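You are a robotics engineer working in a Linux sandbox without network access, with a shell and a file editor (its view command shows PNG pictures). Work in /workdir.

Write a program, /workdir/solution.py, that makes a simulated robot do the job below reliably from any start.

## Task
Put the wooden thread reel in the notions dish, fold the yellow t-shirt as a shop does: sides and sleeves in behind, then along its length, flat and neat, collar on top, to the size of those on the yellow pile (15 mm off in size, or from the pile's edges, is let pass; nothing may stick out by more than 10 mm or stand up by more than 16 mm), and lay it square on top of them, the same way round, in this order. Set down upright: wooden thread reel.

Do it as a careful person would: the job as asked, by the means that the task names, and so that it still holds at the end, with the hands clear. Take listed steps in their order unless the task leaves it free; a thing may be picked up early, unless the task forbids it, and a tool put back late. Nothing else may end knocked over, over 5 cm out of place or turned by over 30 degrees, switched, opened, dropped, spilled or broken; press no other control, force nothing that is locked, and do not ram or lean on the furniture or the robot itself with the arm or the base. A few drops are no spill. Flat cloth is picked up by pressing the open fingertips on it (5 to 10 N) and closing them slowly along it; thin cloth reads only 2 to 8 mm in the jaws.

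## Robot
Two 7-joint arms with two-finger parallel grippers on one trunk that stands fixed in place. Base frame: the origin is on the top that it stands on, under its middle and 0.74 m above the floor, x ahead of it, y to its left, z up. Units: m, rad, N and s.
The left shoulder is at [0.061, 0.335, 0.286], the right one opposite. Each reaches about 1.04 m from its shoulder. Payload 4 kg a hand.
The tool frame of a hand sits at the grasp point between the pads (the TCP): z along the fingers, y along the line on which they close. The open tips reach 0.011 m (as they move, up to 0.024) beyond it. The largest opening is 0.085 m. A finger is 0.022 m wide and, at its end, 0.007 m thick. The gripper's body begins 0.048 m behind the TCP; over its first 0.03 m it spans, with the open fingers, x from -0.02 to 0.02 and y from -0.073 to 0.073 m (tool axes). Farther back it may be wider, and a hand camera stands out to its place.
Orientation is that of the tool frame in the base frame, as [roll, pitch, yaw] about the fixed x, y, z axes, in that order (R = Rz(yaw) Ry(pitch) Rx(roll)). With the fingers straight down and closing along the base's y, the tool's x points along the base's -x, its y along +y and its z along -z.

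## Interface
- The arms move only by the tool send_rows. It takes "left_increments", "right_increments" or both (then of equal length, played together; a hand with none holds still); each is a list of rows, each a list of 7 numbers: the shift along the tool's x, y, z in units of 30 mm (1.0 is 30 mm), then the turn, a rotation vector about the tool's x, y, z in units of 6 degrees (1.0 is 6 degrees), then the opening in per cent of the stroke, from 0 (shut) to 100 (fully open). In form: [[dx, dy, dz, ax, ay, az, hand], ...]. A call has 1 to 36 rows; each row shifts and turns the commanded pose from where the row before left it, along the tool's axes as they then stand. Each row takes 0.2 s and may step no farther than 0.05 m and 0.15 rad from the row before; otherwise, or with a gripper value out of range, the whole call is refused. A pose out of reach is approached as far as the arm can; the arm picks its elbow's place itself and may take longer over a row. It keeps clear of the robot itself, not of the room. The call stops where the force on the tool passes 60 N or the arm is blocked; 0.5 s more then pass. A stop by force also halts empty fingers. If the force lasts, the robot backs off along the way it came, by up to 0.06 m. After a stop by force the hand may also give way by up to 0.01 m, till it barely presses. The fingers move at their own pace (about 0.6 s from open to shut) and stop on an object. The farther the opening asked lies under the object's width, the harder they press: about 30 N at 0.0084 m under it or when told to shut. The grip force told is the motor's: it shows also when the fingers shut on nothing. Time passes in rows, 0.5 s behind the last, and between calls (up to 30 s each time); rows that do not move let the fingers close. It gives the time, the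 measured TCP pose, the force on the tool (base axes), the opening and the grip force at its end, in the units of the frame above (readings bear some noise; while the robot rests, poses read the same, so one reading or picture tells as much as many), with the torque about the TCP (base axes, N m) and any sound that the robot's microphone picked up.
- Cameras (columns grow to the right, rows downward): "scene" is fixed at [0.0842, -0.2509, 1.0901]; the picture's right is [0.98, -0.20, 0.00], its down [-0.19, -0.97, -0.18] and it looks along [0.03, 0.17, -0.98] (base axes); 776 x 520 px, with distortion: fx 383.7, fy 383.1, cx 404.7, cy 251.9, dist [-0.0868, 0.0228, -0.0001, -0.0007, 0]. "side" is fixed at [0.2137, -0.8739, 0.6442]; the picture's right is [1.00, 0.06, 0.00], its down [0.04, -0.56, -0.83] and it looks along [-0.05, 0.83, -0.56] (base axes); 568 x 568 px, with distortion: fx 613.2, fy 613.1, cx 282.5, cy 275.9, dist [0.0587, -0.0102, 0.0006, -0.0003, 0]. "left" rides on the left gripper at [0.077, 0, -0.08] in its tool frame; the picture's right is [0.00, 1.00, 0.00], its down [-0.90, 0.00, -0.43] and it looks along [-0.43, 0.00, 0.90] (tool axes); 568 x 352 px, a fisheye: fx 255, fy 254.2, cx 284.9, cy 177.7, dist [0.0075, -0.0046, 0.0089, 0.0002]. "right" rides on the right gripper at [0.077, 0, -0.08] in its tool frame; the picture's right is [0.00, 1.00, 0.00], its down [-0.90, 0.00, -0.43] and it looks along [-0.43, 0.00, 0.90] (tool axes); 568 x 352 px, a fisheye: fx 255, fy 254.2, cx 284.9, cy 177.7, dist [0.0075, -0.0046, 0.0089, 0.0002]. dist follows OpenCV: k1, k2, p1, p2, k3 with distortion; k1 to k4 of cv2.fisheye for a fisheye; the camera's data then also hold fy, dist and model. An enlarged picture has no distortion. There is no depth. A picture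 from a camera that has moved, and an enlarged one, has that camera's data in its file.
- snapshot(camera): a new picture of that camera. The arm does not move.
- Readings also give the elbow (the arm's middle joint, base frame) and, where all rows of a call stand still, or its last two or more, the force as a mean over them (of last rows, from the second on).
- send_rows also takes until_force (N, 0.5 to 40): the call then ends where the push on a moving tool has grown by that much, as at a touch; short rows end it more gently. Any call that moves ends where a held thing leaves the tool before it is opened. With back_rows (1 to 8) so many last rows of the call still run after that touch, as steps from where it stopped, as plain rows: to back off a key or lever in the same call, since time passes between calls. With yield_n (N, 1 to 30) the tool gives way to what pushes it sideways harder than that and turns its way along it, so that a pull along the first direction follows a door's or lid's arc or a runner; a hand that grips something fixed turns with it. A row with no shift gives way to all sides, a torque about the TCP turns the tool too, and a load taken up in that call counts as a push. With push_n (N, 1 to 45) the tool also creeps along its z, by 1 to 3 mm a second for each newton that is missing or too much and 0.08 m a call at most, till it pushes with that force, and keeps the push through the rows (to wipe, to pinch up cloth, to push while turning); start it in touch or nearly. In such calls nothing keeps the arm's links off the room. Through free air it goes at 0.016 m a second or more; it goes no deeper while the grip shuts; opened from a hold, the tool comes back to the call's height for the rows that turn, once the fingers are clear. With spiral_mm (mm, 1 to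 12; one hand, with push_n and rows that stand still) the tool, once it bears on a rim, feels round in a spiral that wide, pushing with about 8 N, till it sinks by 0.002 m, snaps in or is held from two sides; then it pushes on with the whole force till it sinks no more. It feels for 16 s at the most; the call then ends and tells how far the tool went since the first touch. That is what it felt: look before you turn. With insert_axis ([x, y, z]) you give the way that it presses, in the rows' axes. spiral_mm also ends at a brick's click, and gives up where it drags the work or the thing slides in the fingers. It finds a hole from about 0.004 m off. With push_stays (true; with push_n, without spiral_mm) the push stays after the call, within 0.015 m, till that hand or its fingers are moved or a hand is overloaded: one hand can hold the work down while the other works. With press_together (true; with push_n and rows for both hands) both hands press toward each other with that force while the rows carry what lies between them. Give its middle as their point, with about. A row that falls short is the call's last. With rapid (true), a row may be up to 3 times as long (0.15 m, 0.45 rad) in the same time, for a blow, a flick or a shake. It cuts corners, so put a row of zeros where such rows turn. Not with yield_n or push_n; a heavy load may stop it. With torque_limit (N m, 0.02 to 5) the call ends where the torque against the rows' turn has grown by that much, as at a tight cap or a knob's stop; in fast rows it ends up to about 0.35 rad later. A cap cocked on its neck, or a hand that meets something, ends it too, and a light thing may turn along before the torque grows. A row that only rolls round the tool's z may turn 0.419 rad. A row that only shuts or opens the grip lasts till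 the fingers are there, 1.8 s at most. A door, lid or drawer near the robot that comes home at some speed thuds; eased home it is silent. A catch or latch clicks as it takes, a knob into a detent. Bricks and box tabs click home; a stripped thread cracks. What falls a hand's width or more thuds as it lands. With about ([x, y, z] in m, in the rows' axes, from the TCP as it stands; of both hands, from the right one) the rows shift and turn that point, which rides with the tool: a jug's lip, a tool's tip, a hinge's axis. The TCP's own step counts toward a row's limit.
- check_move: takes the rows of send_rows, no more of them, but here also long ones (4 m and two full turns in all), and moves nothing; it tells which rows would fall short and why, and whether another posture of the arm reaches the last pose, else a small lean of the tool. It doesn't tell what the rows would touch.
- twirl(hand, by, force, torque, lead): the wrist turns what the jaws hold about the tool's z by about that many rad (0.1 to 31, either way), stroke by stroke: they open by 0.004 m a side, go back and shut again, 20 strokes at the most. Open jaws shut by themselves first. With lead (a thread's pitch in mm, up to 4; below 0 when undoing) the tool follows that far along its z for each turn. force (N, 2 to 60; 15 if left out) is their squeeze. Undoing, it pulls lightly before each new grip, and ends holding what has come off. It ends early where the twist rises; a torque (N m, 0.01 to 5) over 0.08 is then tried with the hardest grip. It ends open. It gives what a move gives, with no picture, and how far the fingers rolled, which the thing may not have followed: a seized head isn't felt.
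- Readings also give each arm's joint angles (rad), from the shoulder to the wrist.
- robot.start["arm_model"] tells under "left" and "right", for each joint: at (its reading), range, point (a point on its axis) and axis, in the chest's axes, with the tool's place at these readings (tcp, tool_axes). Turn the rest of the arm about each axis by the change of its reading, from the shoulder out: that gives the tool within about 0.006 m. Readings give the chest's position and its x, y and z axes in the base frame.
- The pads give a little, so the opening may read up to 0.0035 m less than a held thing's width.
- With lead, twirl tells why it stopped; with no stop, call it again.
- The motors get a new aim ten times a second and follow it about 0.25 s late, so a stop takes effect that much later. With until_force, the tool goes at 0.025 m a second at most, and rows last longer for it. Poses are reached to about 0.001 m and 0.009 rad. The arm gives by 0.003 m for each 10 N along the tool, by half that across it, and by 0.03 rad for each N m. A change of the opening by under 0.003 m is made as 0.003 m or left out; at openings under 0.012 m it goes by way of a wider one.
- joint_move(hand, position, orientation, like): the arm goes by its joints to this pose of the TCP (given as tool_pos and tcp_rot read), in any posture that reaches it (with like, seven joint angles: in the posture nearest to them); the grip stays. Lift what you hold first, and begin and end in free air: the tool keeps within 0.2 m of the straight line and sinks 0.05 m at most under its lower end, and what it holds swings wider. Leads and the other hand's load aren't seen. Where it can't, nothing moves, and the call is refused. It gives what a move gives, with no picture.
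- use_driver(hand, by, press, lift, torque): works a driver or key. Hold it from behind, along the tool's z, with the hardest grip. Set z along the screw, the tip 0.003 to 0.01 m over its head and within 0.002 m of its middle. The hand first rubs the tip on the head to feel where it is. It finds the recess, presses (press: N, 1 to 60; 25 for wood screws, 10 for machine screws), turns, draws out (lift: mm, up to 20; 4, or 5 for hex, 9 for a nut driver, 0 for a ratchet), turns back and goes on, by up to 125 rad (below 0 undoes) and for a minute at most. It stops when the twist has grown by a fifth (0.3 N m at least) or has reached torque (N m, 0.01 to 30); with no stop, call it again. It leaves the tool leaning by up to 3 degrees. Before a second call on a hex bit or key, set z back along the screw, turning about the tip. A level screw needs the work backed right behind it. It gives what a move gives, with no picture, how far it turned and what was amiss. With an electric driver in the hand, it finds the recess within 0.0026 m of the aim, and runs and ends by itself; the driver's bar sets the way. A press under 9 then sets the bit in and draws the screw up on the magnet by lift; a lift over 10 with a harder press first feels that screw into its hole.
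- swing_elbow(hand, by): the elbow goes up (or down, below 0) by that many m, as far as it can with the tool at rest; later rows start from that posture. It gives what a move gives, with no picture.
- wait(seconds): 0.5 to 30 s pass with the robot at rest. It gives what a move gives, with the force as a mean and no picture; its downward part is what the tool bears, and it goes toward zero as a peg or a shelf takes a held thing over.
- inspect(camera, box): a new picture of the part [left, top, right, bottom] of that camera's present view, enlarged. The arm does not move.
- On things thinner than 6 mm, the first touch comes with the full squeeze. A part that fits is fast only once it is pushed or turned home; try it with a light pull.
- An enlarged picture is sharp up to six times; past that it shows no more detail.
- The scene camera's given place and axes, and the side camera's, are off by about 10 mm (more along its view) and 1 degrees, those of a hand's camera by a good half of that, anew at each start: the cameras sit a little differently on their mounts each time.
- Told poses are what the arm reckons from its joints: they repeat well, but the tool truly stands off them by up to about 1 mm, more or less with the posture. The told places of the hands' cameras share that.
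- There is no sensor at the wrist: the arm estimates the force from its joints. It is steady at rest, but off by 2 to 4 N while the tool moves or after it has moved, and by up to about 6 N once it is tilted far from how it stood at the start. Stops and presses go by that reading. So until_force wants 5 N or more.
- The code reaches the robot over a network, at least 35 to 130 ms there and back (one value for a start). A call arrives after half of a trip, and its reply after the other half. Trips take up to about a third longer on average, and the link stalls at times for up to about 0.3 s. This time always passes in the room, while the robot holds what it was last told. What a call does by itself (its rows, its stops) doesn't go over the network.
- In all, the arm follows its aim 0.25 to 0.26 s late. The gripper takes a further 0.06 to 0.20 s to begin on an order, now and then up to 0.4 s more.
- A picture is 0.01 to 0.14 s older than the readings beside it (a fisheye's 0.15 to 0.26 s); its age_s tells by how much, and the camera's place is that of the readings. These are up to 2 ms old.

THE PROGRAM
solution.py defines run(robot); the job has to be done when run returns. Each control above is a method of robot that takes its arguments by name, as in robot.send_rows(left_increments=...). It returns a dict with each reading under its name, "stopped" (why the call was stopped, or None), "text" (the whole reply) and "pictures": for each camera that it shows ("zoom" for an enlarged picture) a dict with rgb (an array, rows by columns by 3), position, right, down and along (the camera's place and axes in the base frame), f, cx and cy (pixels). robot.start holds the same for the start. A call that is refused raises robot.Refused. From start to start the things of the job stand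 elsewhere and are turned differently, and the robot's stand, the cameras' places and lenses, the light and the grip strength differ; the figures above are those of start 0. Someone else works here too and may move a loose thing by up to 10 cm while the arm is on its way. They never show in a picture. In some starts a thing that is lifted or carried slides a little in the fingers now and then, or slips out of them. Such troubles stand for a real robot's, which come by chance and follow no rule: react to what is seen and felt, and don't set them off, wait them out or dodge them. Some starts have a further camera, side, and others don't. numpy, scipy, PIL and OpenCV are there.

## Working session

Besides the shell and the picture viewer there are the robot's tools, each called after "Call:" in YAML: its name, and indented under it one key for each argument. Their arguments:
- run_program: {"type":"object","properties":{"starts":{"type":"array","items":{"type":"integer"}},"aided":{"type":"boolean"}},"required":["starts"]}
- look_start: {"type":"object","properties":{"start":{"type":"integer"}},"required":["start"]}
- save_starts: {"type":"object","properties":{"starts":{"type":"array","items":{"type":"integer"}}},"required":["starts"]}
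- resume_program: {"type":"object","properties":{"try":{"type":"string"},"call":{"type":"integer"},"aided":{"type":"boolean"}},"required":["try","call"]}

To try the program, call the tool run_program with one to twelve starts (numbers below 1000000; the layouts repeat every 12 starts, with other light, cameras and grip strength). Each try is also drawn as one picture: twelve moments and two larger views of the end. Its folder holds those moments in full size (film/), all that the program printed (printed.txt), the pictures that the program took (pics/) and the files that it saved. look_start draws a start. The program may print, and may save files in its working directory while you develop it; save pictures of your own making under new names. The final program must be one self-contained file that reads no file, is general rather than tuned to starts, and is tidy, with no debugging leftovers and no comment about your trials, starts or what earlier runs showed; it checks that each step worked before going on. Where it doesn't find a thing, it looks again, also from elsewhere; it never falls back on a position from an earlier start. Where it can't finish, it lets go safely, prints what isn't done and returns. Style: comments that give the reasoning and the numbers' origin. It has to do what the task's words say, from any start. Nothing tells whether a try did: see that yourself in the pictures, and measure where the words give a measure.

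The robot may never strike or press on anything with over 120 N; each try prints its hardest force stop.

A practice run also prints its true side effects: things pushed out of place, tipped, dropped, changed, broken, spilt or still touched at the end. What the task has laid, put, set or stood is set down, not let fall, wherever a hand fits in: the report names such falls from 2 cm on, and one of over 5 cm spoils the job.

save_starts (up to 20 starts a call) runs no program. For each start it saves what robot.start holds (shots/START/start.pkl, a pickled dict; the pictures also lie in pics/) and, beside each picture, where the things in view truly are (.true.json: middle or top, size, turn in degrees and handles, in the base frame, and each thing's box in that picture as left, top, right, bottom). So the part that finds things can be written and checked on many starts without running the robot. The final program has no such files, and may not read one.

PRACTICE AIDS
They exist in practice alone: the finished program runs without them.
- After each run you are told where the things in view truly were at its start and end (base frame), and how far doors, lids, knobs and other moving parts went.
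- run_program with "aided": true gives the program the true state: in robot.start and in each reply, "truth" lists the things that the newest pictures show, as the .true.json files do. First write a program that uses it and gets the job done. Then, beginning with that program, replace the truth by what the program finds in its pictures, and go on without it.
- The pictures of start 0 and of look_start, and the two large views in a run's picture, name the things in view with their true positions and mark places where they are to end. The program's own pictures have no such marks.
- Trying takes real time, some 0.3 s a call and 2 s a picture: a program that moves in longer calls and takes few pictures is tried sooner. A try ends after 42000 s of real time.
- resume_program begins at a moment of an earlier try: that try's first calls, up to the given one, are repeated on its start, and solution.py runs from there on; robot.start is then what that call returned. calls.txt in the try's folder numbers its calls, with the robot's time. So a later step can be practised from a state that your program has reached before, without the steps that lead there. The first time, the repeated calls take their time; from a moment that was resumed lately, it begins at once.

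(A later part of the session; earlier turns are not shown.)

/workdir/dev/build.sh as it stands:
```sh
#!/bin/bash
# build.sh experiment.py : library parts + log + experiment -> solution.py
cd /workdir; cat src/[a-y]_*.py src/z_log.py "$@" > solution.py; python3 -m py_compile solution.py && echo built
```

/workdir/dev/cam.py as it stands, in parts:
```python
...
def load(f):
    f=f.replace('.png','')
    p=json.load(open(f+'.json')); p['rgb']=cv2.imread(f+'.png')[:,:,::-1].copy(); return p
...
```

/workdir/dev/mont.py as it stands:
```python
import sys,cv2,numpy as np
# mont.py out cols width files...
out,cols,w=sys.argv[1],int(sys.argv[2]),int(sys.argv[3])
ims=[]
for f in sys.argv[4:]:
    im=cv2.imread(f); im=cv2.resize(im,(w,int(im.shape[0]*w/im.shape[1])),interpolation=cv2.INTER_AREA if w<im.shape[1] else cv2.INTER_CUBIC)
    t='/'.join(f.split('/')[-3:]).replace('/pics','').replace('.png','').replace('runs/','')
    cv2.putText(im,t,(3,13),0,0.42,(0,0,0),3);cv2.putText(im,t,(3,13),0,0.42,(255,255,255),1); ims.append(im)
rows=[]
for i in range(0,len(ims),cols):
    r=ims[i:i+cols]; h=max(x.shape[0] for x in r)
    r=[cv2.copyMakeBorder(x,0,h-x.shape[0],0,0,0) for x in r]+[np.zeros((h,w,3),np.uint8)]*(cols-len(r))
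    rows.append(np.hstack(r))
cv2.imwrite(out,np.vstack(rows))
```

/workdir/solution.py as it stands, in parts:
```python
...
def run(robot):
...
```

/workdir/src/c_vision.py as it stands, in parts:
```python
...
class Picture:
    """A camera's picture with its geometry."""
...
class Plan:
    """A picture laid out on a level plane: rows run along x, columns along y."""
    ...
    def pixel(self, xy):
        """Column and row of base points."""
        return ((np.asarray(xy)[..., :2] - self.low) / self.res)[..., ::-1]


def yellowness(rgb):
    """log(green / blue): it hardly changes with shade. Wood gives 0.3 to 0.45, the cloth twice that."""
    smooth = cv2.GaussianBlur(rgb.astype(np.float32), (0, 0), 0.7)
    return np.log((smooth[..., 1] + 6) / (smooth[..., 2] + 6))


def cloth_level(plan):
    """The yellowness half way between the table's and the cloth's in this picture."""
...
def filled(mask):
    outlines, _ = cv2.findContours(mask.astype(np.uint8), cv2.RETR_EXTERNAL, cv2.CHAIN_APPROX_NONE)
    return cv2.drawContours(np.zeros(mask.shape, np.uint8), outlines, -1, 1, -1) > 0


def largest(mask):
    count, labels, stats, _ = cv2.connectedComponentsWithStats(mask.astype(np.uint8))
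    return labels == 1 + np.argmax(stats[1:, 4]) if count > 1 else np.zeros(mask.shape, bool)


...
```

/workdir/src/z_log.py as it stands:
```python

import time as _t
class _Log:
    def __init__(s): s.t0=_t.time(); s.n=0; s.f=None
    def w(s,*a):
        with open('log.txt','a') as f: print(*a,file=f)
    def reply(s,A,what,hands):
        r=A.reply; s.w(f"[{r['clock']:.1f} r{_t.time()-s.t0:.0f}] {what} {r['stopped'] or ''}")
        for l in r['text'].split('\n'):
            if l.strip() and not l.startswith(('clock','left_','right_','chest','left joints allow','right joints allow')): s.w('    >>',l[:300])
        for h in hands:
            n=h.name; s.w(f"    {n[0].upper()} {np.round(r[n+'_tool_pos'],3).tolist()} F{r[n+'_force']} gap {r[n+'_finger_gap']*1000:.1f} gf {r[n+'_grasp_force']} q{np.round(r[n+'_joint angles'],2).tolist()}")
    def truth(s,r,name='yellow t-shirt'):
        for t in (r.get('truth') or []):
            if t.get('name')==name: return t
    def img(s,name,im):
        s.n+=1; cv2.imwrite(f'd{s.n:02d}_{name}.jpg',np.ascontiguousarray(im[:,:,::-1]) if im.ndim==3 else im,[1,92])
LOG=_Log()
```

Call:
run_program:
  starts: [0,1,2,3,4,5,6,7,8,9,10,11]
  aided: true

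```text
start 0: the program ran to its end; ended at 112 s after 34 calls; force stops 0; side effects: sheep shirt is still touched; picture: runs/006_start0/film.png
truly, at the start (base frame, m): wooden thread reel middle [0.191, 0.326, 0.025], turned 66.0 degrees; notions dish top [0.297, 0.296, 0.004], turned 75.0 degrees; yellow t-shirt middle [0.242, -0.264, 0.029], its own corners (two of the hem, then the upper outer ends) [[0.301, -0.241, 0.002], [0.281, -0.305, 0.002], [0.249, -0.35, 0.004], [0.218, -0.237, 0.001]], the middle of its top edge [0.234, -0.325, 0.027], 22% lying open; notions dish middle [0.297, 0.296, 0.014], turned 75.0 degrees; folded yellow t-shirt middle [0.192, 0.058, 0.03], turned 111.0 degrees; folded yellow t-shirt middle [0.196, 0.063, 0.01], turned 109.0 degrees
truly, at the end (base frame, m): wooden thread reel middle [0.191, 0.326, 0.025], turned 66.0 degrees; notions dish top [0.297, 0.296, 0.004], turned 75.0 degrees; yellow t-shirt middle [0.183, -0.364, 0.006], its own corners (two of the hem, then the upper outer ends) [[0.296, -0.338, 0.012], [0.171, -0.574, 0.011], [0.329, -0.487, 0.009], [0.101, -0.136, 0.015]], the middle of its top edge [0.263, -0.264, 0.005], 58% lying open; folded yellow t-shirt middle [0.192, 0.058, 0.03], turned 111.0 degrees; folded yellow t-shirt middle [0.196, 0.063, 0.01], turned 109.0 degrees; notions dish middle [0.297, 0.296, 0.014], turned 75.0 degrees
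truly, parts that move: dress form torso turns from 0 (shut) to 360 (open) degrees: -0 at the start, -0 to -0 on the way, -0 at the end
['h0:75 g5.6', 'nk:46 g3.2', 'h1:53 g3.2', 'L s3:20 g3.5 span 0.355 0.453'] 0.58

start 1: the program ran to its end; ended at 109 s after 34 calls; force stops 0; side effects: none; picture: runs/006_start1/film.png
truly, at the start (base frame, m): wooden thread reel middle [0.17, 0.37, 0.025], turned 100.0 degrees; notions dish top [0.285, 0.368, 0.004], turned 99.0 degrees; yellow t-shirt middle [0.216, -0.143, 0.029], its own corners (two of the hem, then the upper outer ends) [[0.271, -0.112, 0.002], [0.26, -0.178, 0.002], [0.234, -0.227, 0.004], [0.189, -0.119, 0.001]], the middle of its top edge [0.216, -0.204, 0.027], 22% lying open; red thread drawer middle [0.195, 0.6, 0.262], slid to 0.0 (shut 0.0, open 0.129); red bobbins drawer middle [0.195, 0.6, 0.354], slid to 0.0 (shut 0.0, open 0.129); red beads drawer middle [0.195, 0.6, 0.17], slid to 0.0 (shut 0.0, open 0.129); pink thread drawer middle [0.195, 0.715, 0.262], slid to 0.0 (shut 0.0, open 0.129); pink bobbins drawer middle [0.195, 0.715, 0.354], slid to 0.0 (shut 0.0, open 0.129); pink beads drawer middle [0.195, 0.715, 0.17], slid to 0.0 (shut 0.0, open 0.129); folded yellow t-shirt middle [0.228, 0.125, 0.03], turned 73.0 degrees; red buttons drawer middle [0.195, 0.6, 0.078], slid to 0.0 (shut 0.0, open 0.129); folded yellow t-shirt middle [0.238, 0.131, 0.01], turned 71.0 degrees; pink buttons drawer middle [0.195, 0.715, 0.078], slid to 0.0 (shut 0.0, open 0.129); notions dish middle [0.285, 0.368, 0.014], turned 99.0 degrees
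truly, at the end (base frame, m): wooden thread reel middle [0.17, 0.37, 0.025], turned 100.0 degrees; notions dish top [0.285, 0.368, 0.004], turned 99.0 degrees; yellow t-shirt middle [0.186, -0.329, 0.007], its own corners (two of the hem, then the upper outer ends) [[0.274, -0.351, 0.007], [0.143, -0.557, 0.019], [0.365, -0.422, 0.01], [0.105, -0.112, 0.018]], the middle of its top edge [0.263, -0.207, 0.002], 59% lying open; folded yellow t-shirt middle [0.228, 0.125, 0.03], turned 73.0 degrees; folded yellow t-shirt middle [0.238, 0.131, 0.01], turned 71.0 degrees; notions dish middle [0.285, 0.368, 0.014], turned 99.0 degrees
truly, parts that move: red thread drawer slides from 0 (shut) to 129 (open) mm: 0 at the start, 0 to 0 on the way, 0 at the end; red bobbins drawer slides from 0 (shut) to 129 (open) mm: 0 at the start, 0 to 0 on the way, 0 at the end; red beads drawer slides from 0 (shut) to 129 (open) mm: 0 at the start, 0 to 0 on the way, 0 at the end; pink thread drawer slides from 0 (shut) to 129 (open) mm: 0 at the start, 0 to 0 on the way, 0 at the end; pink bobbins drawer slides from 0 (shut) to 129 (open) mm: 0 at the start, 0 to 0 on the way, 0 at the end; pink beads drawer slides from 0 (shut) to 129 (open) mm: 0 at the start, 0 to 0 on the way, 0 at the end; red buttons drawer slides from 0 (shut) to 129 (open) mm: 0 at the start, 0 to 0 on the way, 0 at the end; pink buttons drawer slides from 0 (shut) to 129 (open) mm: 0 at the start, 0 to 0 on the way, 0 at the end
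['h1:75 g7.2', 'nk:33 g3.5', 'h1:25 g3.5', 'L s3:27 g3.5 span 0.354 0.441'] 0.59

start 2: the program ran to its end; ended at 100 s after 34 calls; force stops 0; side effects: none; picture: runs/006_start2/film.png
truly, at the start (base frame, m): wooden thread reel middle [0.176, 0.341, 0.025], turned 52.0 degrees; notions dish top [0.313, 0.347, 0.004], turned 57.0 degrees; yellow t-shirt middle [0.192, -0.18, 0.029], its own corners (two of the hem, then the upper outer ends) [[0.248, -0.148, 0.002], [0.237, -0.214, 0.002], [0.212, -0.264, 0.004], [0.165, -0.157, 0.001]], the middle of its top edge [0.194, -0.242, 0.027], 21% lying open; folded yellow t-shirt middle [0.218, 0.117, 0.03], turned 105.0 degrees; folded yellow t-shirt middle [0.222, 0.121, 0.01], turned 102.0 degrees
truly, at the end (base frame, m): wooden thread reel middle [0.176, 0.341, 0.025], turned 52.0 degrees; notions dish top [0.313, 0.347, 0.004], turned 57.0 degrees; yellow t-shirt middle [0.253, -0.442, 0.017], its own corners (two of the hem, then the upper outer ends) [[0.24, -0.289, 0.005], [0.184, -0.306, 0.002], [0.331, -0.394, 0.001], [0.292, -0.506, 0.001]], the middle of its top edge [0.315, -0.582, 0.013], 36% lying open; folded yellow t-shirt middle [0.218, 0.117, 0.03], turned 105.0 degrees; folded yellow t-shirt middle [0.222, 0.121, 0.01], turned 102.0 degrees; notions dish middle [0.313, 0.347, 0.014], turned 57.0 degrees
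truly, parts that move: dress form torso turns from 0 (shut) to 360 (open) degrees: -0 at the start, -0 to -0 on the way, -0 at the end
['h1:84 g6.7', 'nk:40 g3.5', 'h1:89 g0.0', 'L h0:399 g0.0 span 0.335 0.436'] 0.36

start 3: the program ran to its end; ended at 109 s after 34 calls; force stops 0; side effects: none; picture: runs/006_start3/film.png
truly, at the start (base frame, m): wooden thread reel middle [0.192, 0.322, 0.025], turned 50.0 degrees; notions dish top [0.296, 0.346, 0.004], turned 110.0 degrees; yellow t-shirt middle [0.266, -0.247, 0.029], its own corners (two of the hem, then the upper outer ends) [[0.327, -0.231, 0.002], [0.3, -0.292, 0.002], [0.263, -0.333, 0.004], [0.245, -0.217, 0.001]], the middle of its top edge [0.251, -0.307, 0.027], 21% lying open; folded yellow t-shirt middle [0.19, 0.102, 0.03], turned 72.0 degrees; folded yellow t-shirt middle [0.201, 0.108, 0.01], turned 69.0 degrees; notions dish middle [0.296, 0.346, 0.014], turned 110.0 degrees
truly, at the end (base frame, m): wooden thread reel middle [0.192, 0.322, 0.025], turned 50.0 degrees; notions dish top [0.296, 0.346, 0.004], turned 110.0 degrees; yellow t-shirt middle [0.202, -0.366, 0.007], its own corners (two of the hem, then the upper outer ends) [[0.314, -0.359, 0.002], [0.139, -0.539, 0.001], [0.382, -0.461, 0.005], [0.086, -0.143, 0.009]], the middle of its top edge [0.273, -0.251, 0.002], 58% lying open; folded yellow t-shirt middle [0.19, 0.102, 0.03], turned 72.0 degrees; folded yellow t-shirt middle [0.201, 0.108, 0.01], turned 69.0 degrees; notions dish middle [0.296, 0.346, 0.014], turned 110.0 degrees
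truly, parts that move: dress form torso turns from 0 (shut) to 360 (open) degrees: -0 at the start, -0 to -0 on the way, -0 at the end
['h0:64 g6.4', 'nk:40 g3.6', 'h1:47 g2.8', 'L s3:27 g3.6 span 0.316 0.416'] 0.58

start 4: the program ran to its end; ended at 103 s after 34 calls; force stops 0; side effects: none; picture: runs/006_start4/film.png
truly, at the start (base frame, m): wooden thread reel middle [0.171, 0.362, 0.025], turned 81.0 degrees; notions dish top [0.338, 0.361, 0.004], turned 90.0 degrees; yellow t-shirt middle [0.244, -0.195, 0.029], its own corners (two of the hem, then the upper outer ends) [[0.301, -0.166, 0.002], [0.287, -0.232, 0.002], [0.26, -0.28, 0.004], [0.217, -0.171, 0.001]], the middle of its top edge [0.242, -0.257, 0.027], 21% lying open; folded yellow t-shirt middle [0.228, 0.122, 0.03], turned 98.0 degrees; folded yellow t-shirt middle [0.233, 0.126, 0.01], turned 96.0 degrees; notions dish middle [0.338, 0.361, 0.014], turned 90.0 degrees
truly, at the end (base frame, m): wooden thread reel middle [0.171, 0.362, 0.025], turned 81.0 degrees; notions dish top [0.338, 0.361, 0.004], turned 90.0 degrees; yellow t-shirt middle [0.19, -0.344, 0.006], its own corners (two of the hem, then the upper outer ends) [[0.261, -0.36, 0.012], [0.143, -0.574, 0.021], [0.381, -0.427, 0.007], [0.109, -0.126, 0.013]], the middle of its top edge [0.275, -0.222, 0.002], 62% lying open; folded yellow t-shirt middle [0.228, 0.122, 0.03], turned 98.0 degrees; folded yellow t-shirt middle [0.233, 0.126, 0.01], turned 96.0 degrees; notions dish middle [0.338, 0.361, 0.014], turned 90.0 degrees
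truly, parts that move: dress form torso turns from 0 (shut) to 360 (open) degrees: -0 at the start, -0 to -0 on the way, -0 at the end
['h0:78 g5.7', 'nk:37 g3.2', 'h1:29 g3.2', 'L s3:26 g4.3 span 0.374 0.456'] 0.62

start 5: the program ran to its end; ended at 113 s after 34 calls; force stops 0; side effects: sheep shirt is still touched; picture: runs/006_start5/film.png
truly, at the start (base frame, m): wooden thread reel middle [0.151, 0.303, 0.025], turned 88.0 degrees; notions dish top [0.296, 0.332, 0.004], turned 80.0 degrees; yellow t-shirt middle [0.213, -0.28, 0.029], its own corners (two of the hem, then the upper outer ends) [[0.268, -0.249, 0.002], [0.257, -0.315, 0.002], [0.232, -0.364, 0.004], [0.185, -0.256, 0.001]], the middle of its top edge [0.213, -0.342, 0.027], 21% lying open; folded yellow t-shirt middle [0.186, 0.117, 0.03], turned 85.0 degrees
truly, at the end (base frame, m): wooden thread reel middle [0.151, 0.303, 0.025], turned 88.0 degrees; notions dish top [0.296, 0.332, 0.004], turned 80.0 degrees; yellow t-shirt middle [0.174, -0.312, 0.009], its own corners (two of the hem, then the upper outer ends) [[0.341, -0.403, 0.002], [0.156, -0.522, 0.002], [0.247, -0.341, 0.001], [0.223, -0.121, 0.007]], the middle of its top edge [0.099, -0.16, 0.012], 57% lying open; folded yellow t-shirt middle [0.186, 0.117, 0.03], turned 85.0 degrees; folded yellow t-shirt middle [0.193, 0.124, 0.01], turned 82.0 degrees; notions dish middle [0.296, 0.332, 0.014], turned 80.0 degrees
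truly, parts that move: dress form torso turns from 0 (shut) to 360 (open) degrees: -0 at the start, -0 to -0 on the way, -0 at the end
['h1:91 g5.3', 'nk:42 g3.7', 'h1:58 g2.3', 'L nk:35 g3.7 span 0.344 0.420'] 0.57

start 6: the program ran to its end; ended at 110 s after 34 calls; force stops 0; side effects: sheep shirt is still touched; picture: runs/006_start6/film.png
truly, at the start (base frame, m): wooden thread reel middle [0.192, 0.351, 0.025], turned 67.0 degrees; notions dish top [0.301, 0.334, 0.004], turned 78.0 degrees; yellow t-shirt middle [0.229, -0.22, 0.029], its own corners (two of the hem, then the upper outer ends) [[0.284, -0.189, 0.002], [0.273, -0.255, 0.002], [0.248, -0.304, 0.004], [0.201, -0.196, 0.001]], the middle of its top edge [0.229, -0.282, 0.027], 21% lying open; folded yellow t-shirt middle [0.228, 0.133, 0.03], turned 84.0 degrees; folded yellow t-shirt middle [0.235, 0.14, 0.01], turned 81.0 degrees; notions dish middle [0.301, 0.334, 0.014], turned 78.0 degrees
truly, at the end (base frame, m): wooden thread reel middle [0.192, 0.351, 0.025], turned 67.0 degrees; notions dish top [0.301, 0.334, 0.004], turned 78.0 degrees; yellow t-shirt middle [0.173, -0.289, 0.007], its own corners (two of the hem, then the upper outer ends) [[0.292, -0.359, 0.014], [0.097, -0.524, 0.021], [0.327, -0.347, 0.009], [0.184, -0.097, 0.008]], the middle of its top edge [0.195, -0.149, 0.002], 51% lying open; folded yellow t-shirt middle [0.228, 0.133, 0.03], turned 84.0 degrees; folded yellow t-shirt middle [0.235, 0.14, 0.01], turned 81.0 degrees; notions dish middle [0.301, 0.334, 0.014], turned 78.0 degrees
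truly, parts that move: dress form torso turns from 0 (shut) to 360 (open) degrees: -0 at the start, -0 to -0 on the way, -0 at the end
['h1:76 g5.9', 'nk:48 g4.9', 'h1:31 g2.7', 'L s3:104 g3.5 span 0.379 0.454'] 0.51

start 7: the program ran to its end; ended at 115 s after 34 calls; force stops 0; side effects: none; picture: runs/006_start7/film.png
truly, at the start (base frame, m): wooden thread reel middle [0.154, 0.346, 0.025], turned 106.0 degrees; notions dish top [0.332, 0.311, 0.004], turned 111.0 degrees; yellow t-shirt middle [0.264, -0.218, 0.029], its own corners (two of the hem, then the upper outer ends) [[0.327, -0.212, 0.002], [0.29, -0.268, 0.002], [0.247, -0.303, 0.004], [0.248, -0.186, 0.001]], the middle of its top edge [0.239, -0.275, 0.027], 22% lying open; folded yellow t-shirt middle [0.201, 0.101, 0.03], turned 97.0 degrees; folded yellow t-shirt middle [0.205, 0.106, 0.01], turned 94.0 degrees
truly, at the end (base frame, m): wooden thread reel middle [0.154, 0.346, 0.025], turned 106.0 degrees; notions dish top [0.332, 0.311, 0.004], turned 111.0 degrees; yellow t-shirt middle [0.183, -0.332, 0.007], its own corners (two of the hem, then the upper outer ends) [[0.293, -0.401, 0.008], [0.164, -0.557, 0.008], [0.35, -0.355, 0.008], [0.193, -0.141, 0.007]], the middle of its top edge [0.193, -0.181, 0.002], 53% lying open; folded yellow t-shirt middle [0.201, 0.101, 0.03], turned 97.0 degrees; folded yellow t-shirt middle [0.205, 0.106, 0.01], turned 94.0 degrees; notions dish middle [0.332, 0.311, 0.014], turned 111.0 degrees
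truly, parts that move: dress form torso turns from 0 (shut) to 360 (open) degrees: -0 at the start, -0 to -0 on the way, -0 at the end
['h1:111 g4.0', 's3:60 g4.4', 'h1:42 g3.3', 'L s3:116 g3.5 span 0.370 0.439'] 0.53

start 8: the program ran to its end; ended at 119 s after 34 calls; force stops 0; side effects: sheep shirt is still touched; picture: runs/006_start8/film.png
truly, at the start (base frame, m): wooden thread reel middle [0.185, 0.371, 0.025], turned 68.0 degrees; notions dish top [0.291, 0.344, 0.004], turned 158.0 degrees; yellow t-shirt middle [0.169, -0.186, 0.029], its own corners (two of the hem, then the upper outer ends) [[0.218, -0.145, 0.002], [0.22, -0.212, 0.002], [0.204, -0.265, 0.004], [0.138, -0.169, 0.001]], the middle of its top edge [0.182, -0.247, 0.027], 22% lying open; folded yellow t-shirt middle [0.246, 0.087, 0.03], turned 92.0 degrees; folded yellow t-shirt middle [0.25, 0.094, 0.01], turned 89.0 degrees
truly, at the end (base frame, m): wooden thread reel middle [0.185, 0.371, 0.025], turned 68.0 degrees; notions dish top [0.291, 0.344, 0.004], turned 158.0 degrees; yellow t-shirt middle [0.155, -0.325, 0.012], its own corners (two of the hem, then the upper outer ends) [[0.174, -0.497, 0.011], [0.249, -0.385, 0.014], [0.129, -0.164, 0.007], [0.285, -0.408, 0.008]], the middle of its top edge [0.2, -0.196, 0.002], 43% lying open; folded yellow t-shirt middle [0.246, 0.087, 0.03], turned 92.0 degrees; folded yellow t-shirt middle [0.25, 0.094, 0.01], turned 89.0 degrees; notions dish middle [0.291, 0.344, 0.014], turned 158.0 degrees
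truly, parts that move: dress form torso turns from 0 (shut) to 360 (open) degrees: -0 at the start, -0 to -0 on the way, -0 at the end
['h1:80 g5.3', 'nk:46 g3.2', 'h0:58 g4.4', 'L s2:53 g6.3 span 0.310 0.392'] 0.43

start 9: the program ran to its end; ended at 98 s after 34 calls; force stops 0; side effects: none; picture: runs/006_start9/film.png
truly, at the start (base frame, m): wooden thread reel middle [0.174, 0.385, 0.025], turned 64.0 degrees; notions dish top [0.284, 0.309, 0.004], turned 98.0 degrees; yellow t-shirt middle [0.271, -0.165, 0.029], its own corners (two of the hem, then the upper outer ends) [[0.334, -0.159, 0.002], [0.297, -0.215, 0.002], [0.254, -0.25, 0.004], [0.255, -0.133, 0.001]], the middle of its top edge [0.246, -0.222, 0.027], 21% lying open; folded yellow t-shirt middle [0.214, 0.108, 0.03], turned 67.0 degrees; folded yellow t-shirt middle [0.227, 0.113, 0.01], turned 64.0 degrees
truly, at the end (base frame, m): wooden thread reel middle [0.174, 0.385, 0.025], turned 64.0 degrees; notions dish top [0.284, 0.309, 0.004], turned 98.0 degrees; yellow t-shirt middle [0.199, -0.33, 0.006], its own corners (two of the hem, then the upper outer ends) [[0.275, -0.363, 0.014], [0.128, -0.568, 0.016], [0.379, -0.424, 0.014], [0.107, -0.107, 0.012]], the middle of its top edge [0.283, -0.213, 0.002], 64% lying open; folded yellow t-shirt middle [0.214, 0.108, 0.03], turned 67.0 degrees; folded yellow t-shirt middle [0.227, 0.113, 0.01], turned 64.0 degrees; notions dish middle [0.284, 0.309, 0.014], turned 98.0 degrees
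truly, parts that move: dress form torso turns from 0 (shut) to 360 (open) degrees: -0 at the start, -0 to -0 on the way, -0 at the end
['h0:66 g5.3', 'nk:40 g3.6', 'h1:32 g2.9', 'L s3:14 g3.2 span 0.384 0.483'] 0.64

start 10: the program ran to its end; ended at 111 s after 34 calls; force stops 0; side effects: sheep shirt is still touched; picture: runs/006_start10/film.png
truly, at the start (base frame, m): wooden thread reel middle [0.17, 0.323, 0.025], turned 118.0 degrees; notions dish top [0.3, 0.355, 0.004], turned 111.0 degrees; yellow t-shirt middle [0.236, -0.138, 0.029], its own corners (two of the hem, then the upper outer ends) [[0.297, -0.122, 0.002], [0.27, -0.183, 0.002], [0.233, -0.224, 0.004], [0.215, -0.108, 0.001]], the middle of its top edge [0.221, -0.198, 0.027], 22% lying open; red thread drawer middle [0.195, 0.6, 0.262], slid to 0.0 (shut 0.0, open 0.129); red bobbins drawer middle [0.195, 0.6, 0.354], slid to 0.0 (shut 0.0, open 0.129); red beads drawer middle [0.195, 0.6, 0.17], slid to 0.0 (shut 0.0, open 0.129); folded yellow t-shirt middle [0.232, 0.095, 0.03], turned 61.0 degrees; notions dish middle [0.3, 0.355, 0.014], turned 111.0 degrees; folded yellow t-shirt middle [0.246, 0.097, 0.01], turned 58.0 degrees; red buttons drawer middle [0.195, 0.6, 0.078], slid to 0.0 (shut 0.0, open 0.129); pink beads drawer middle [0.195, 0.715, 0.17], slid to 0.0 (shut 0.0, open 0.129); pink buttons drawer middle [0.195, 0.715, 0.078], slid to 0.0 (shut 0.0, open 0.129)
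truly, at the end (base frame, m): wooden thread reel middle [0.17, 0.323, 0.025], turned 118.0 degrees; notions dish top [0.3, 0.355, 0.004], turned 111.0 degrees; yellow t-shirt middle [0.193, -0.385, 0.006], its own corners (two of the hem, then the upper outer ends) [[0.299, -0.355, 0.008], [0.142, -0.497, 0.016], [0.335, -0.516, 0.013], [0.094, -0.158, 0.008]], the middle of its top edge [0.29, -0.288, 0.002], 60% lying open; folded yellow t-shirt middle [0.232, 0.095, 0.03], turned 61.0 degrees; folded yellow t-shirt middle [0.246, 0.097, 0.01], turned 58.0 degrees; notions dish middle [0.3, 0.355, 0.014], turned 111.0 degrees
truly, parts that move: red thread drawer slides from 0 (shut) to 129 (open) mm: 0 at the start, 0 to 0 on the way, 0 at the end; red bobbins drawer slides from 0 (shut) to 129 (open) mm: 0 at the start, 0 to 0 on the way, 0 at the end; red beads drawer slides from 0 (shut) to 129 (open) mm: 0 at the start, 0 to 0 on the way, 0 at the end; red buttons drawer slides from 0 (shut) to 129 (open) mm: 0 at the start, 0 to 0 on the way, 0 at the end; pink beads drawer slides from 0 (shut) to 129 (open) mm: 0 at the start, 0 to 0 on the way, 0 at the end; pink buttons drawer slides from 0 (shut) to 129 (open) mm: 0 at the start, 0 to 0 on the way, 0 at the end; dress form torso turns from 0 (shut) to 360 (open) degrees: -0 at the start, -0 to -0 on the way, -0 at the end
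['h1:90 g5.3', 'nk:48 g3.2', 'h1:52 g3.6', 'L s3:31 g3.6 span 0.291 0.365'] 0.6

start 11: the program ran to its end; ended at 101 s after 34 calls; force stops 0; side effects: none; picture: runs/006_start11/film.png
truly, at the start (base frame, m): wooden thread reel middle [0.207, 0.329, 0.025], turned 113.0 degrees; notions dish top [0.319, 0.324, 0.004], turned 121.0 degrees; yellow t-shirt middle [0.238, -0.216, 0.029], its own corners (two of the hem, then the upper outer ends) [[0.299, -0.199, 0.002], [0.273, -0.26, 0.002], [0.236, -0.302, 0.004], [0.217, -0.187, 0.001]], the middle of its top edge [0.224, -0.276, 0.027], 21% lying open; folded yellow t-shirt middle [0.237, 0.067, 0.03], turned 62.0 degrees; folded yellow t-shirt middle [0.251, 0.069, 0.01], turned 59.0 degrees
truly, at the end (base frame, m): wooden thread reel middle [0.207, 0.329, 0.025], turned 113.0 degrees; notions dish top [0.319, 0.324, 0.004], turned 121.0 degrees; yellow t-shirt middle [0.194, -0.339, 0.008], its own corners (two of the hem, then the upper outer ends) [[0.246, -0.401, 0.007], [0.154, -0.539, 0.01], [0.388, -0.401, 0.007], [0.128, -0.148, 0.004]], the middle of its top edge [0.255, -0.202, 0.002], 59% lying open; folded yellow t-shirt middle [0.237, 0.067, 0.03], turned 62.0 degrees; folded yellow t-shirt middle [0.251, 0.069, 0.01], turned 59.0 degrees; notions dish middle [0.319, 0.324, 0.014], turned 121.0 degrees
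truly, parts that move: dress form torso turns from 0 (shut) to 360 (open) degrees: -0 at the start, -0 to -0 on the way, -0 at the end
['h1:93 g7.3', 'nk:52 g5.7', 'h1:32 g4.4', 'L s3:48 g3.6 span 0.337 0.425'] 0.59
```

```bash
cd /workdir
ls runs/006_start9; grep -E '^\[|>>' runs/006_start9/log.txt | cut -c1-200; tail -qn4 runs/006_start*/log.txt | grep -o '^\[.*r[0-9]*\]' | tr '\n' ' '; python3 dev/mont.py pics/a.png 4 400 $(for s in 0 1 2 3 4 5 6 7 8 9 10 11; do ls runs/006_start$s/*laid.jpg; done);  python3 dev/mont.py pics/b.png 4 350 $(for s in 0 2 6 9; do ls runs/006_start$s/*pick*.jpg; done)
```

```text
calls.txt
d01_pick0.jpg
d02_pick1.jpg
d03_pick2.jpg
d04_pickL.jpg
d05_laid.jpg
film
film.png
log.txt
pics
printed.txt
solution.py
[9.2 r7] jump 
[17.6 r14] jump 
[20.4 r39] go 10 rows {} arrived=True 
[23.1 r99] go 9 rows {'push_n': 7} arrived=True 
[26.4 r168] go 10 rows {} arrived=True 
[30.4 r248] go 13 rows {} arrived=True 
[34.0 r279] go 12 rows {} arrived=True 
[38.5 r291] go 19 rows {} arrived=True 
[41.6 r338] go 9 rows {'push_n': 7} arrived=True 
[47.0 r413] go 24 rows {} arrived=True 
[51.3 r464] go 15 rows {} arrived=True 
[54.2 r486] go 12 rows {} arrived=True 
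[58.7 r496] go 19 rows {} arrived=True 
[61.8 r531] go 9 rows {'push_n': 7} arrived=True 
[65.3 r571] go 14 rows {} arrived=True 
[68.9 r612] go 15 rows {} arrived=True 
[71.4 r638] go 6 rows {} arrived=True 
[76.6 r697] go 19 rows {} arrived=True 
[80.7 r750] go 9 rows {'push_n': 7} arrived=True 
[84.8 r798] go 14 rows {} arrived=True 
[87.4 r828] go 2 rows {'until_force': 5} arrived=True 
[91.6 r879] go 14 rows {} arrived=True 
[97.8 r896] go 23 rows {} arrived=True 
```

View /workdir/pics/a.png

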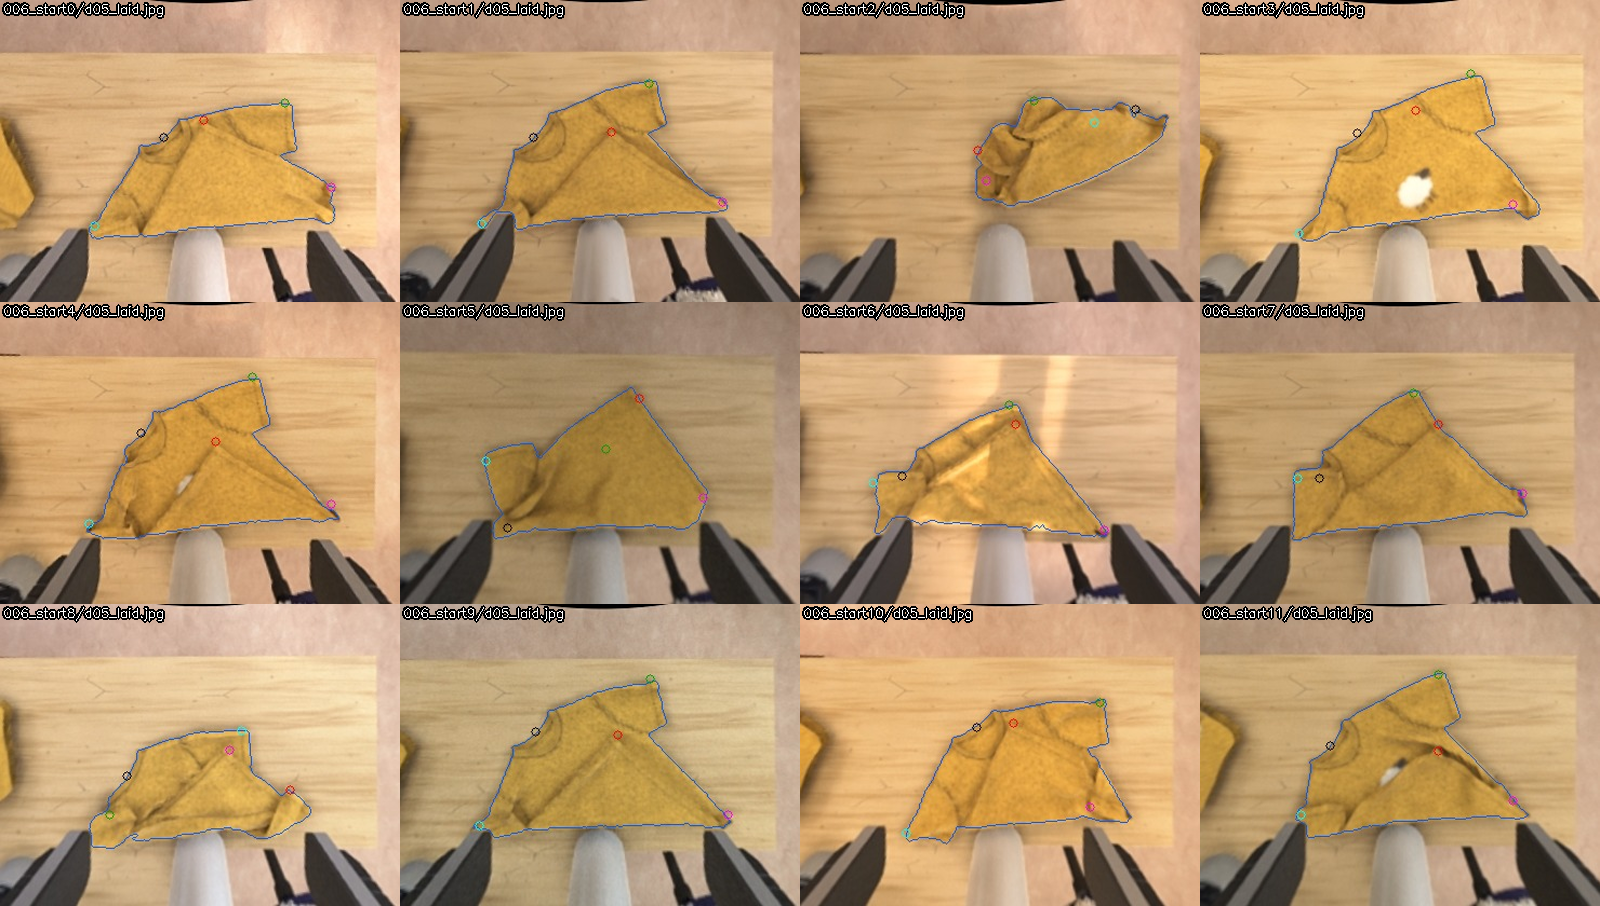

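View /workdir/pics/b.png

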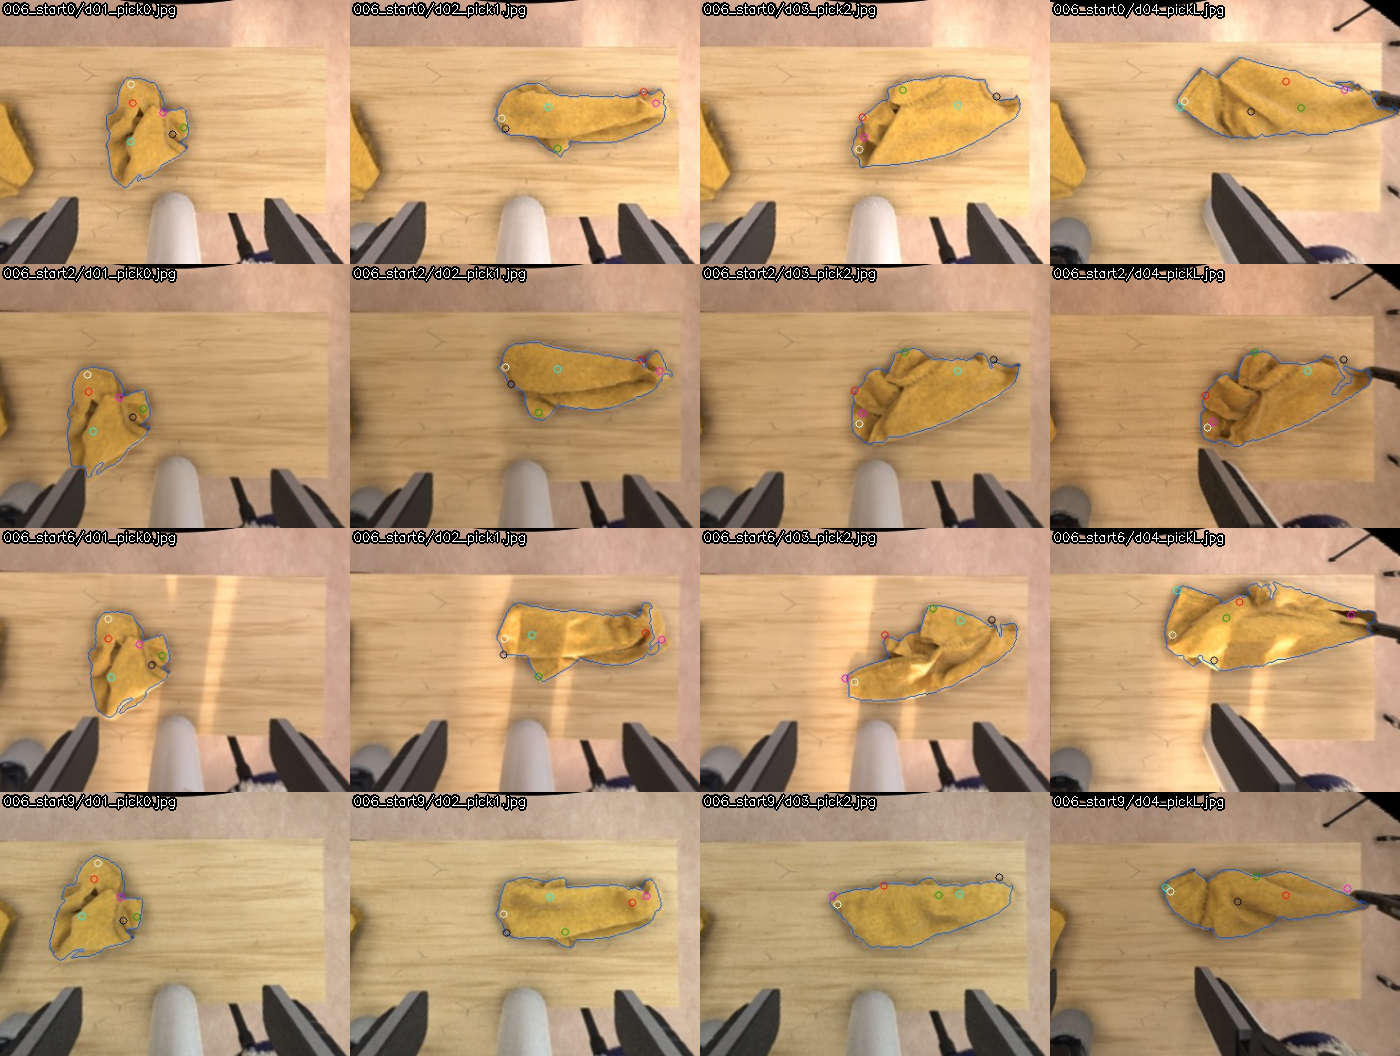

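```bash
cd /workdir; cat > dev/off.py <<'E'
"""Offline access to the library parts."""
import glob,json,sys,os
exec(''.join(open(f).read() for f in sorted(glob.glob('/workdir/src/[a-y]_*.py'))+['/workdir/src/z_log.py']))
def raw(f):
    f=f.replace('.png',''); p=json.load(open(f+'.json')); p['rgb']=cv2.imread(f+'.png')[:,:,::-1].copy(); return p
def pic(f): return Picture(raw(f))
def pics(run,cam='*'): return sorted(f for f in glob.glob(f'/workdir/runs/{run}/pics/*_{cam}.png') if '/000_' not in f)
def grid(plan,im,step=0.05):
    im=np.ascontiguousarray(im[::-1,::-1]); H,W=im.shape[:2]
    for x in np.arange(np.ceil(plan.x.min()/step),plan.x.max()/step)*step:
        for y in np.arange(np.ceil(plan.y.min()/step),plan.y.max()/step)*step:
            c,r=plan.pixel([x,y]); cv2.drawMarker(im,(int(round(W-1-c)),int(round(H-1-r))),(0,0,255),0,5,1)
            if abs(y-np.ceil(plan.y.min()/step)*step)<1e-6: cv2.putText(im,f'{x:.2f}',(W-32,int(H-1-r)),0,0.35,(0,0,255),1)
            if abs(x-np.ceil(plan.x.min()/step)*step)<1e-6: cv2.putText(im,f'{y:.2f}',(int(W-1-c)-15,H-3),0,0.35,(0,0,255),1)
    return im
def save(name,ims,cols=3):
    h=max(i.shape[0] for i in ims); w=max(i.shape[1] for i in ims)
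    ims=[cv2.copyMakeBorder(np.ascontiguousarray(i),0,h-i.shape[0],0,w-i.shape[1],0) for i in ims]
    ims+=[np.zeros_like(ims[0])]*(-len(ims)%cols)
    cv2.imwrite('/workdir/pics/'+name,np.vstack([np.hstack(ims[i:i+cols]) for i in range(0,len(ims),cols)])[:,:,::-1])
E
python3 - <<'E'
exec(open('dev/off.py').read())
out=[]
for s in (9,3,5,4):
    p=pic(pics(f'006_start{s}','right')[-1]); pl=Plan(p,(0.05,-0.62),(0.43,-0.07),0.004,0.0007)
    out.append(grid(pl,pl.rgb))
    y=yellowness(pl.rgb); m=filled(largest(y>cloth_level(pl)))
    c=max(cv2.findContours(m.astype(np.uint8),0,1)[0],key=len); a=cv2.approxPolyDP(c,5,True)[:,0]
    print(s,(pl.low+a[:,::-1]*pl.res).round(3).tolist())
save('a.png',out,2)
E
for s in 0 1 4 7 9 11; do grep ' T ' runs/006_start$s/log.txt | tail -1; done; grep -B3 -A4 "gap 0.0" runs/006_start2/log.txt | head -24
```

```text
9 [[0.1, -0.093], [0.098, -0.123], [0.085, -0.134], [0.084, -0.143], [0.1, -0.198], [0.11, -0.492], [0.102, -0.561], [0.114, -0.574], [0.274, -0.423], [0.28, -0.423], [0.297, -0.455], [0.376, -0.437], [0.376, -0.427], [0.37, -0.413], [0.362, -0.346], [0.327, -0.259], [0.323, -0.236], [0.284, -0.218], [0.266, -0.195], [0.254, -0.168], [0.237, -0.168], [0.126, -0.124]]
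3 [[0.077, -0.146], [0.071, -0.173], [0.086, -0.201], [0.095, -0.236], [0.103, -0.304], [0.098, -0.314], [0.101, -0.32], [0.104, -0.311], [0.131, -0.545], [0.126, -0.546], [0.112, -0.568], [0.119, -0.585], [0.126, -0.591], [0.142, -0.587], [0.207, -0.536], [0.271, -0.472], [0.289, -0.509], [0.378, -0.484], [0.379, -0.471], [0.363, -0.409], [0.32, -0.311], [0.313, -0.28], [0.273, -0.262], [0.253, -0.236], [0.243, -0.213], [0.227, -0.213], [0.121, -0.179], [0.088, -0.144]]
5 [[0.233, -0.117], [0.166, -0.129], [0.127, -0.15], [0.104, -0.133], [0.082, -0.133], [0.079, -0.138], [0.091, -0.178], [0.091, -0.196], [0.1, -0.211], [0.093, -0.219], [0.095, -0.283], [0.104, -0.329], [0.1, -0.397], [0.104, -0.431], [0.098, -0.488], [0.113, -0.513], [0.163, -0.53], [0.361, -0.39], [0.294, -0.285], [0.231, -0.221], [0.234, -0.215], [0.256, -0.206], [0.25, -0.148], [0.242, -0.127]]
4 [[0.092, -0.119], [0.079, -0.151], [0.079, -0.207], [0.092, -0.276], [0.089, -0.293], [0.094, -0.288], [0.113, -0.451], [0.116, -0.526], [0.11, -0.556], [0.117, -0.57], [0.115, -0.59], [0.13, -0.58], [0.14, -0.558], [0.178, -0.528], [0.272, -0.43], [0.277, -0.43], [0.293, -0.462], [0.376, -0.443], [0.378, -0.434], [0.37, -0.395], [0.319, -0.27], [0.315, -0.244], [0.299, -0.241], [0.276, -0.228], [0.247, -0.192], [0.218, -0.193], [0.219, -0.187], [0.208, -0.18], [0.122, -0.152]]
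    T [[0.296, -0.338, 0.012], [0.171, -0.574, 0.011], [0.329, -0.487, 0.009], [0.101, -0.136, 0.015]] neck [0.263, -0.264, 0.005] open 0.58 top 0.03
    T [[0.274, -0.351, 0.007], [0.143, -0.557, 0.019], [0.365, -0.422, 0.01], [0.105, -0.112, 0.018]] neck [0.263, -0.207, 0.002] open 0.59 top 0.031
    T [[0.261, -0.36, 0.012], [0.143, -0.574, 0.021], [0.381, -0.427, 0.007], [0.109, -0.126, 0.013]] neck [0.275, -0.222, 0.002] open 0.62 top 0.037
    T [[0.293, -0.401, 0.008], [0.164, -0.557, 0.008], [0.35, -0.355, 0.008], [0.193, -0.141, 0.007]] neck [0.193, -0.181, 0.002] open 0.53 top 0.026
    T [[0.275, -0.363, 0.014], [0.128, -0.568, 0.016], [0.379, -0.424, 0.014], [0.107, -0.107, 0.012]] neck [0.283, -0.213, 0.002] open 0.64 top 0.025
    T [[0.246, -0.401, 0.007], [0.154, -0.539, 0.01], [0.388, -0.401, 0.007], [0.128, -0.148, 0.004]] neck [0.255, -0.202, 0.002] open 0.59 top 0.033
    R [0.173, -0.299, 0.02] F[-3.3, -1.0, 10.8] gap 18.7 gf 18.1 q[0.29, 0.69, 0.0, 2.49, 0.03, 0.43, -1.57]
[68.7 r603] go 16 rows {} arrived=False stopped in row 3 (right hand): the held thing left the tool; the commanded pose is now the measured one
    >> stopped in row 3 (right hand): the held thing left the tool; the commanded pose is now the measured one
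    R [0.184, -0.293, 0.09] F[-0.7, -0.7, -1.7] gap 0.0 gf 21.7 q[0.29, 0.36, -0.01, 2.48, 0.02, 0.66, -1.54]
    T [[0.24, -0.289, 0.005], [0.184, -0.306, 0.002], [0.331, -0.394, 0.001], [0.292, -0.506, 0.001]] neck [0.315, -0.582, 0.013] open 0.36 top 0.045
[72.6 r613] go 15 rows {} arrived=True 
    R [0.31, -0.601, 0.06] F[0.0, 0.3, 0.7] gap 0.0 gf 21.7 q[-1.03, 0.57, -0.28, 2.09, 0.3, 0.52, 0.55]
[75.2 r615] go 6 rows {} arrived=True 
    L [0.332, -0.119, 0.281] F[-0.4, 0.1, 4.1] gap 85.3 gf 0.1 q[0.97, 0.55, -0.09, 1.21, 0.05, 1.39, -1.06]
    T [[0.24, -0.289, 0.005], [0.184, -0.306, 0.002], [0.331, -0.394, 0.001], [0.292, -0.506, 0.001]] neck [0.315, -0.582, 0.013] open 0.36 top 0.045
[79.5 r619] go 18 rows {} arrived=False 
    >> left hand out of reach, approached as far as the arm can: row 14 (row 14: the arm would meet the robot's body; short by 0.01 m and 0.035 rad)
    L [0.178, -0.288, 0.117] F[0.9, 0.7, 3.2] gap 45.2 gf 0.1 q[1.25, 0.95, -0.32, 1.0, 0.28, 1.22, -0.39]
[82.8 r622] go 9 rows {'push_n': 7} arrived=True 
    L [0.179, -0.289, 0.107] F[-0.1, 1.1, 4.3] gap 0.0 gf 22.1 q[1.24, 0.96, -0.33, 1.01, 0.29, 1.21, -0.36]
[87.4 r627] go 16 rows {} arrived=True 
    L [0.47, -0.162, 0.283] F[0.6, -0.1, 2.1] gap 0.0 gf 21.7 q[0.78, 0.92, -0.42, 0.53, 0.33, 1.72, 0.59]
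    R [0.469, -0.498, 0.28] F[0.5, -0.3, 0.9] gap 0.0 gf 21.9 q[-0.39, 0.34, 0.0, 1.53, -0.0, 1.27, -1.18]
[90.7 r630] go 2 rows {'until_force': 5} arrived=True 
    L [0.47, -0.112, 0.279] F[1.7, 2.1, 3.3] gap 0.0 gf 22.2 q[0.66, 0.79, -0.44, 0.82, 0.3, 1.58, 0.6]
    R [0.47, -0.548, 0.28] F[0.1, 2.0, 0.4] gap 0.0 gf 22.4 q[-0.5, 0.39, -0.01, 1.45, 0.0, 1.3, -1.08]
    T [[0.24, -0.289, 0.005], [0.184, -0.306, 0.002], [0.331, -0.394, 0.001], [0.292, -0.506, 0.001]] neck [0.315, -0.582, 0.013] open 0.36 top 0.045
    T [[0.24, -0.289, 0.005], [0.184, -0.306, 0.002], [0.331, -0.394, 0.001], [0.292, -0.506, 0.001]] neck [0.315, -0.582, 0.013] open 0.36 top 0.045
[94.4 r635] go 14 rows {} arrived=True 
```

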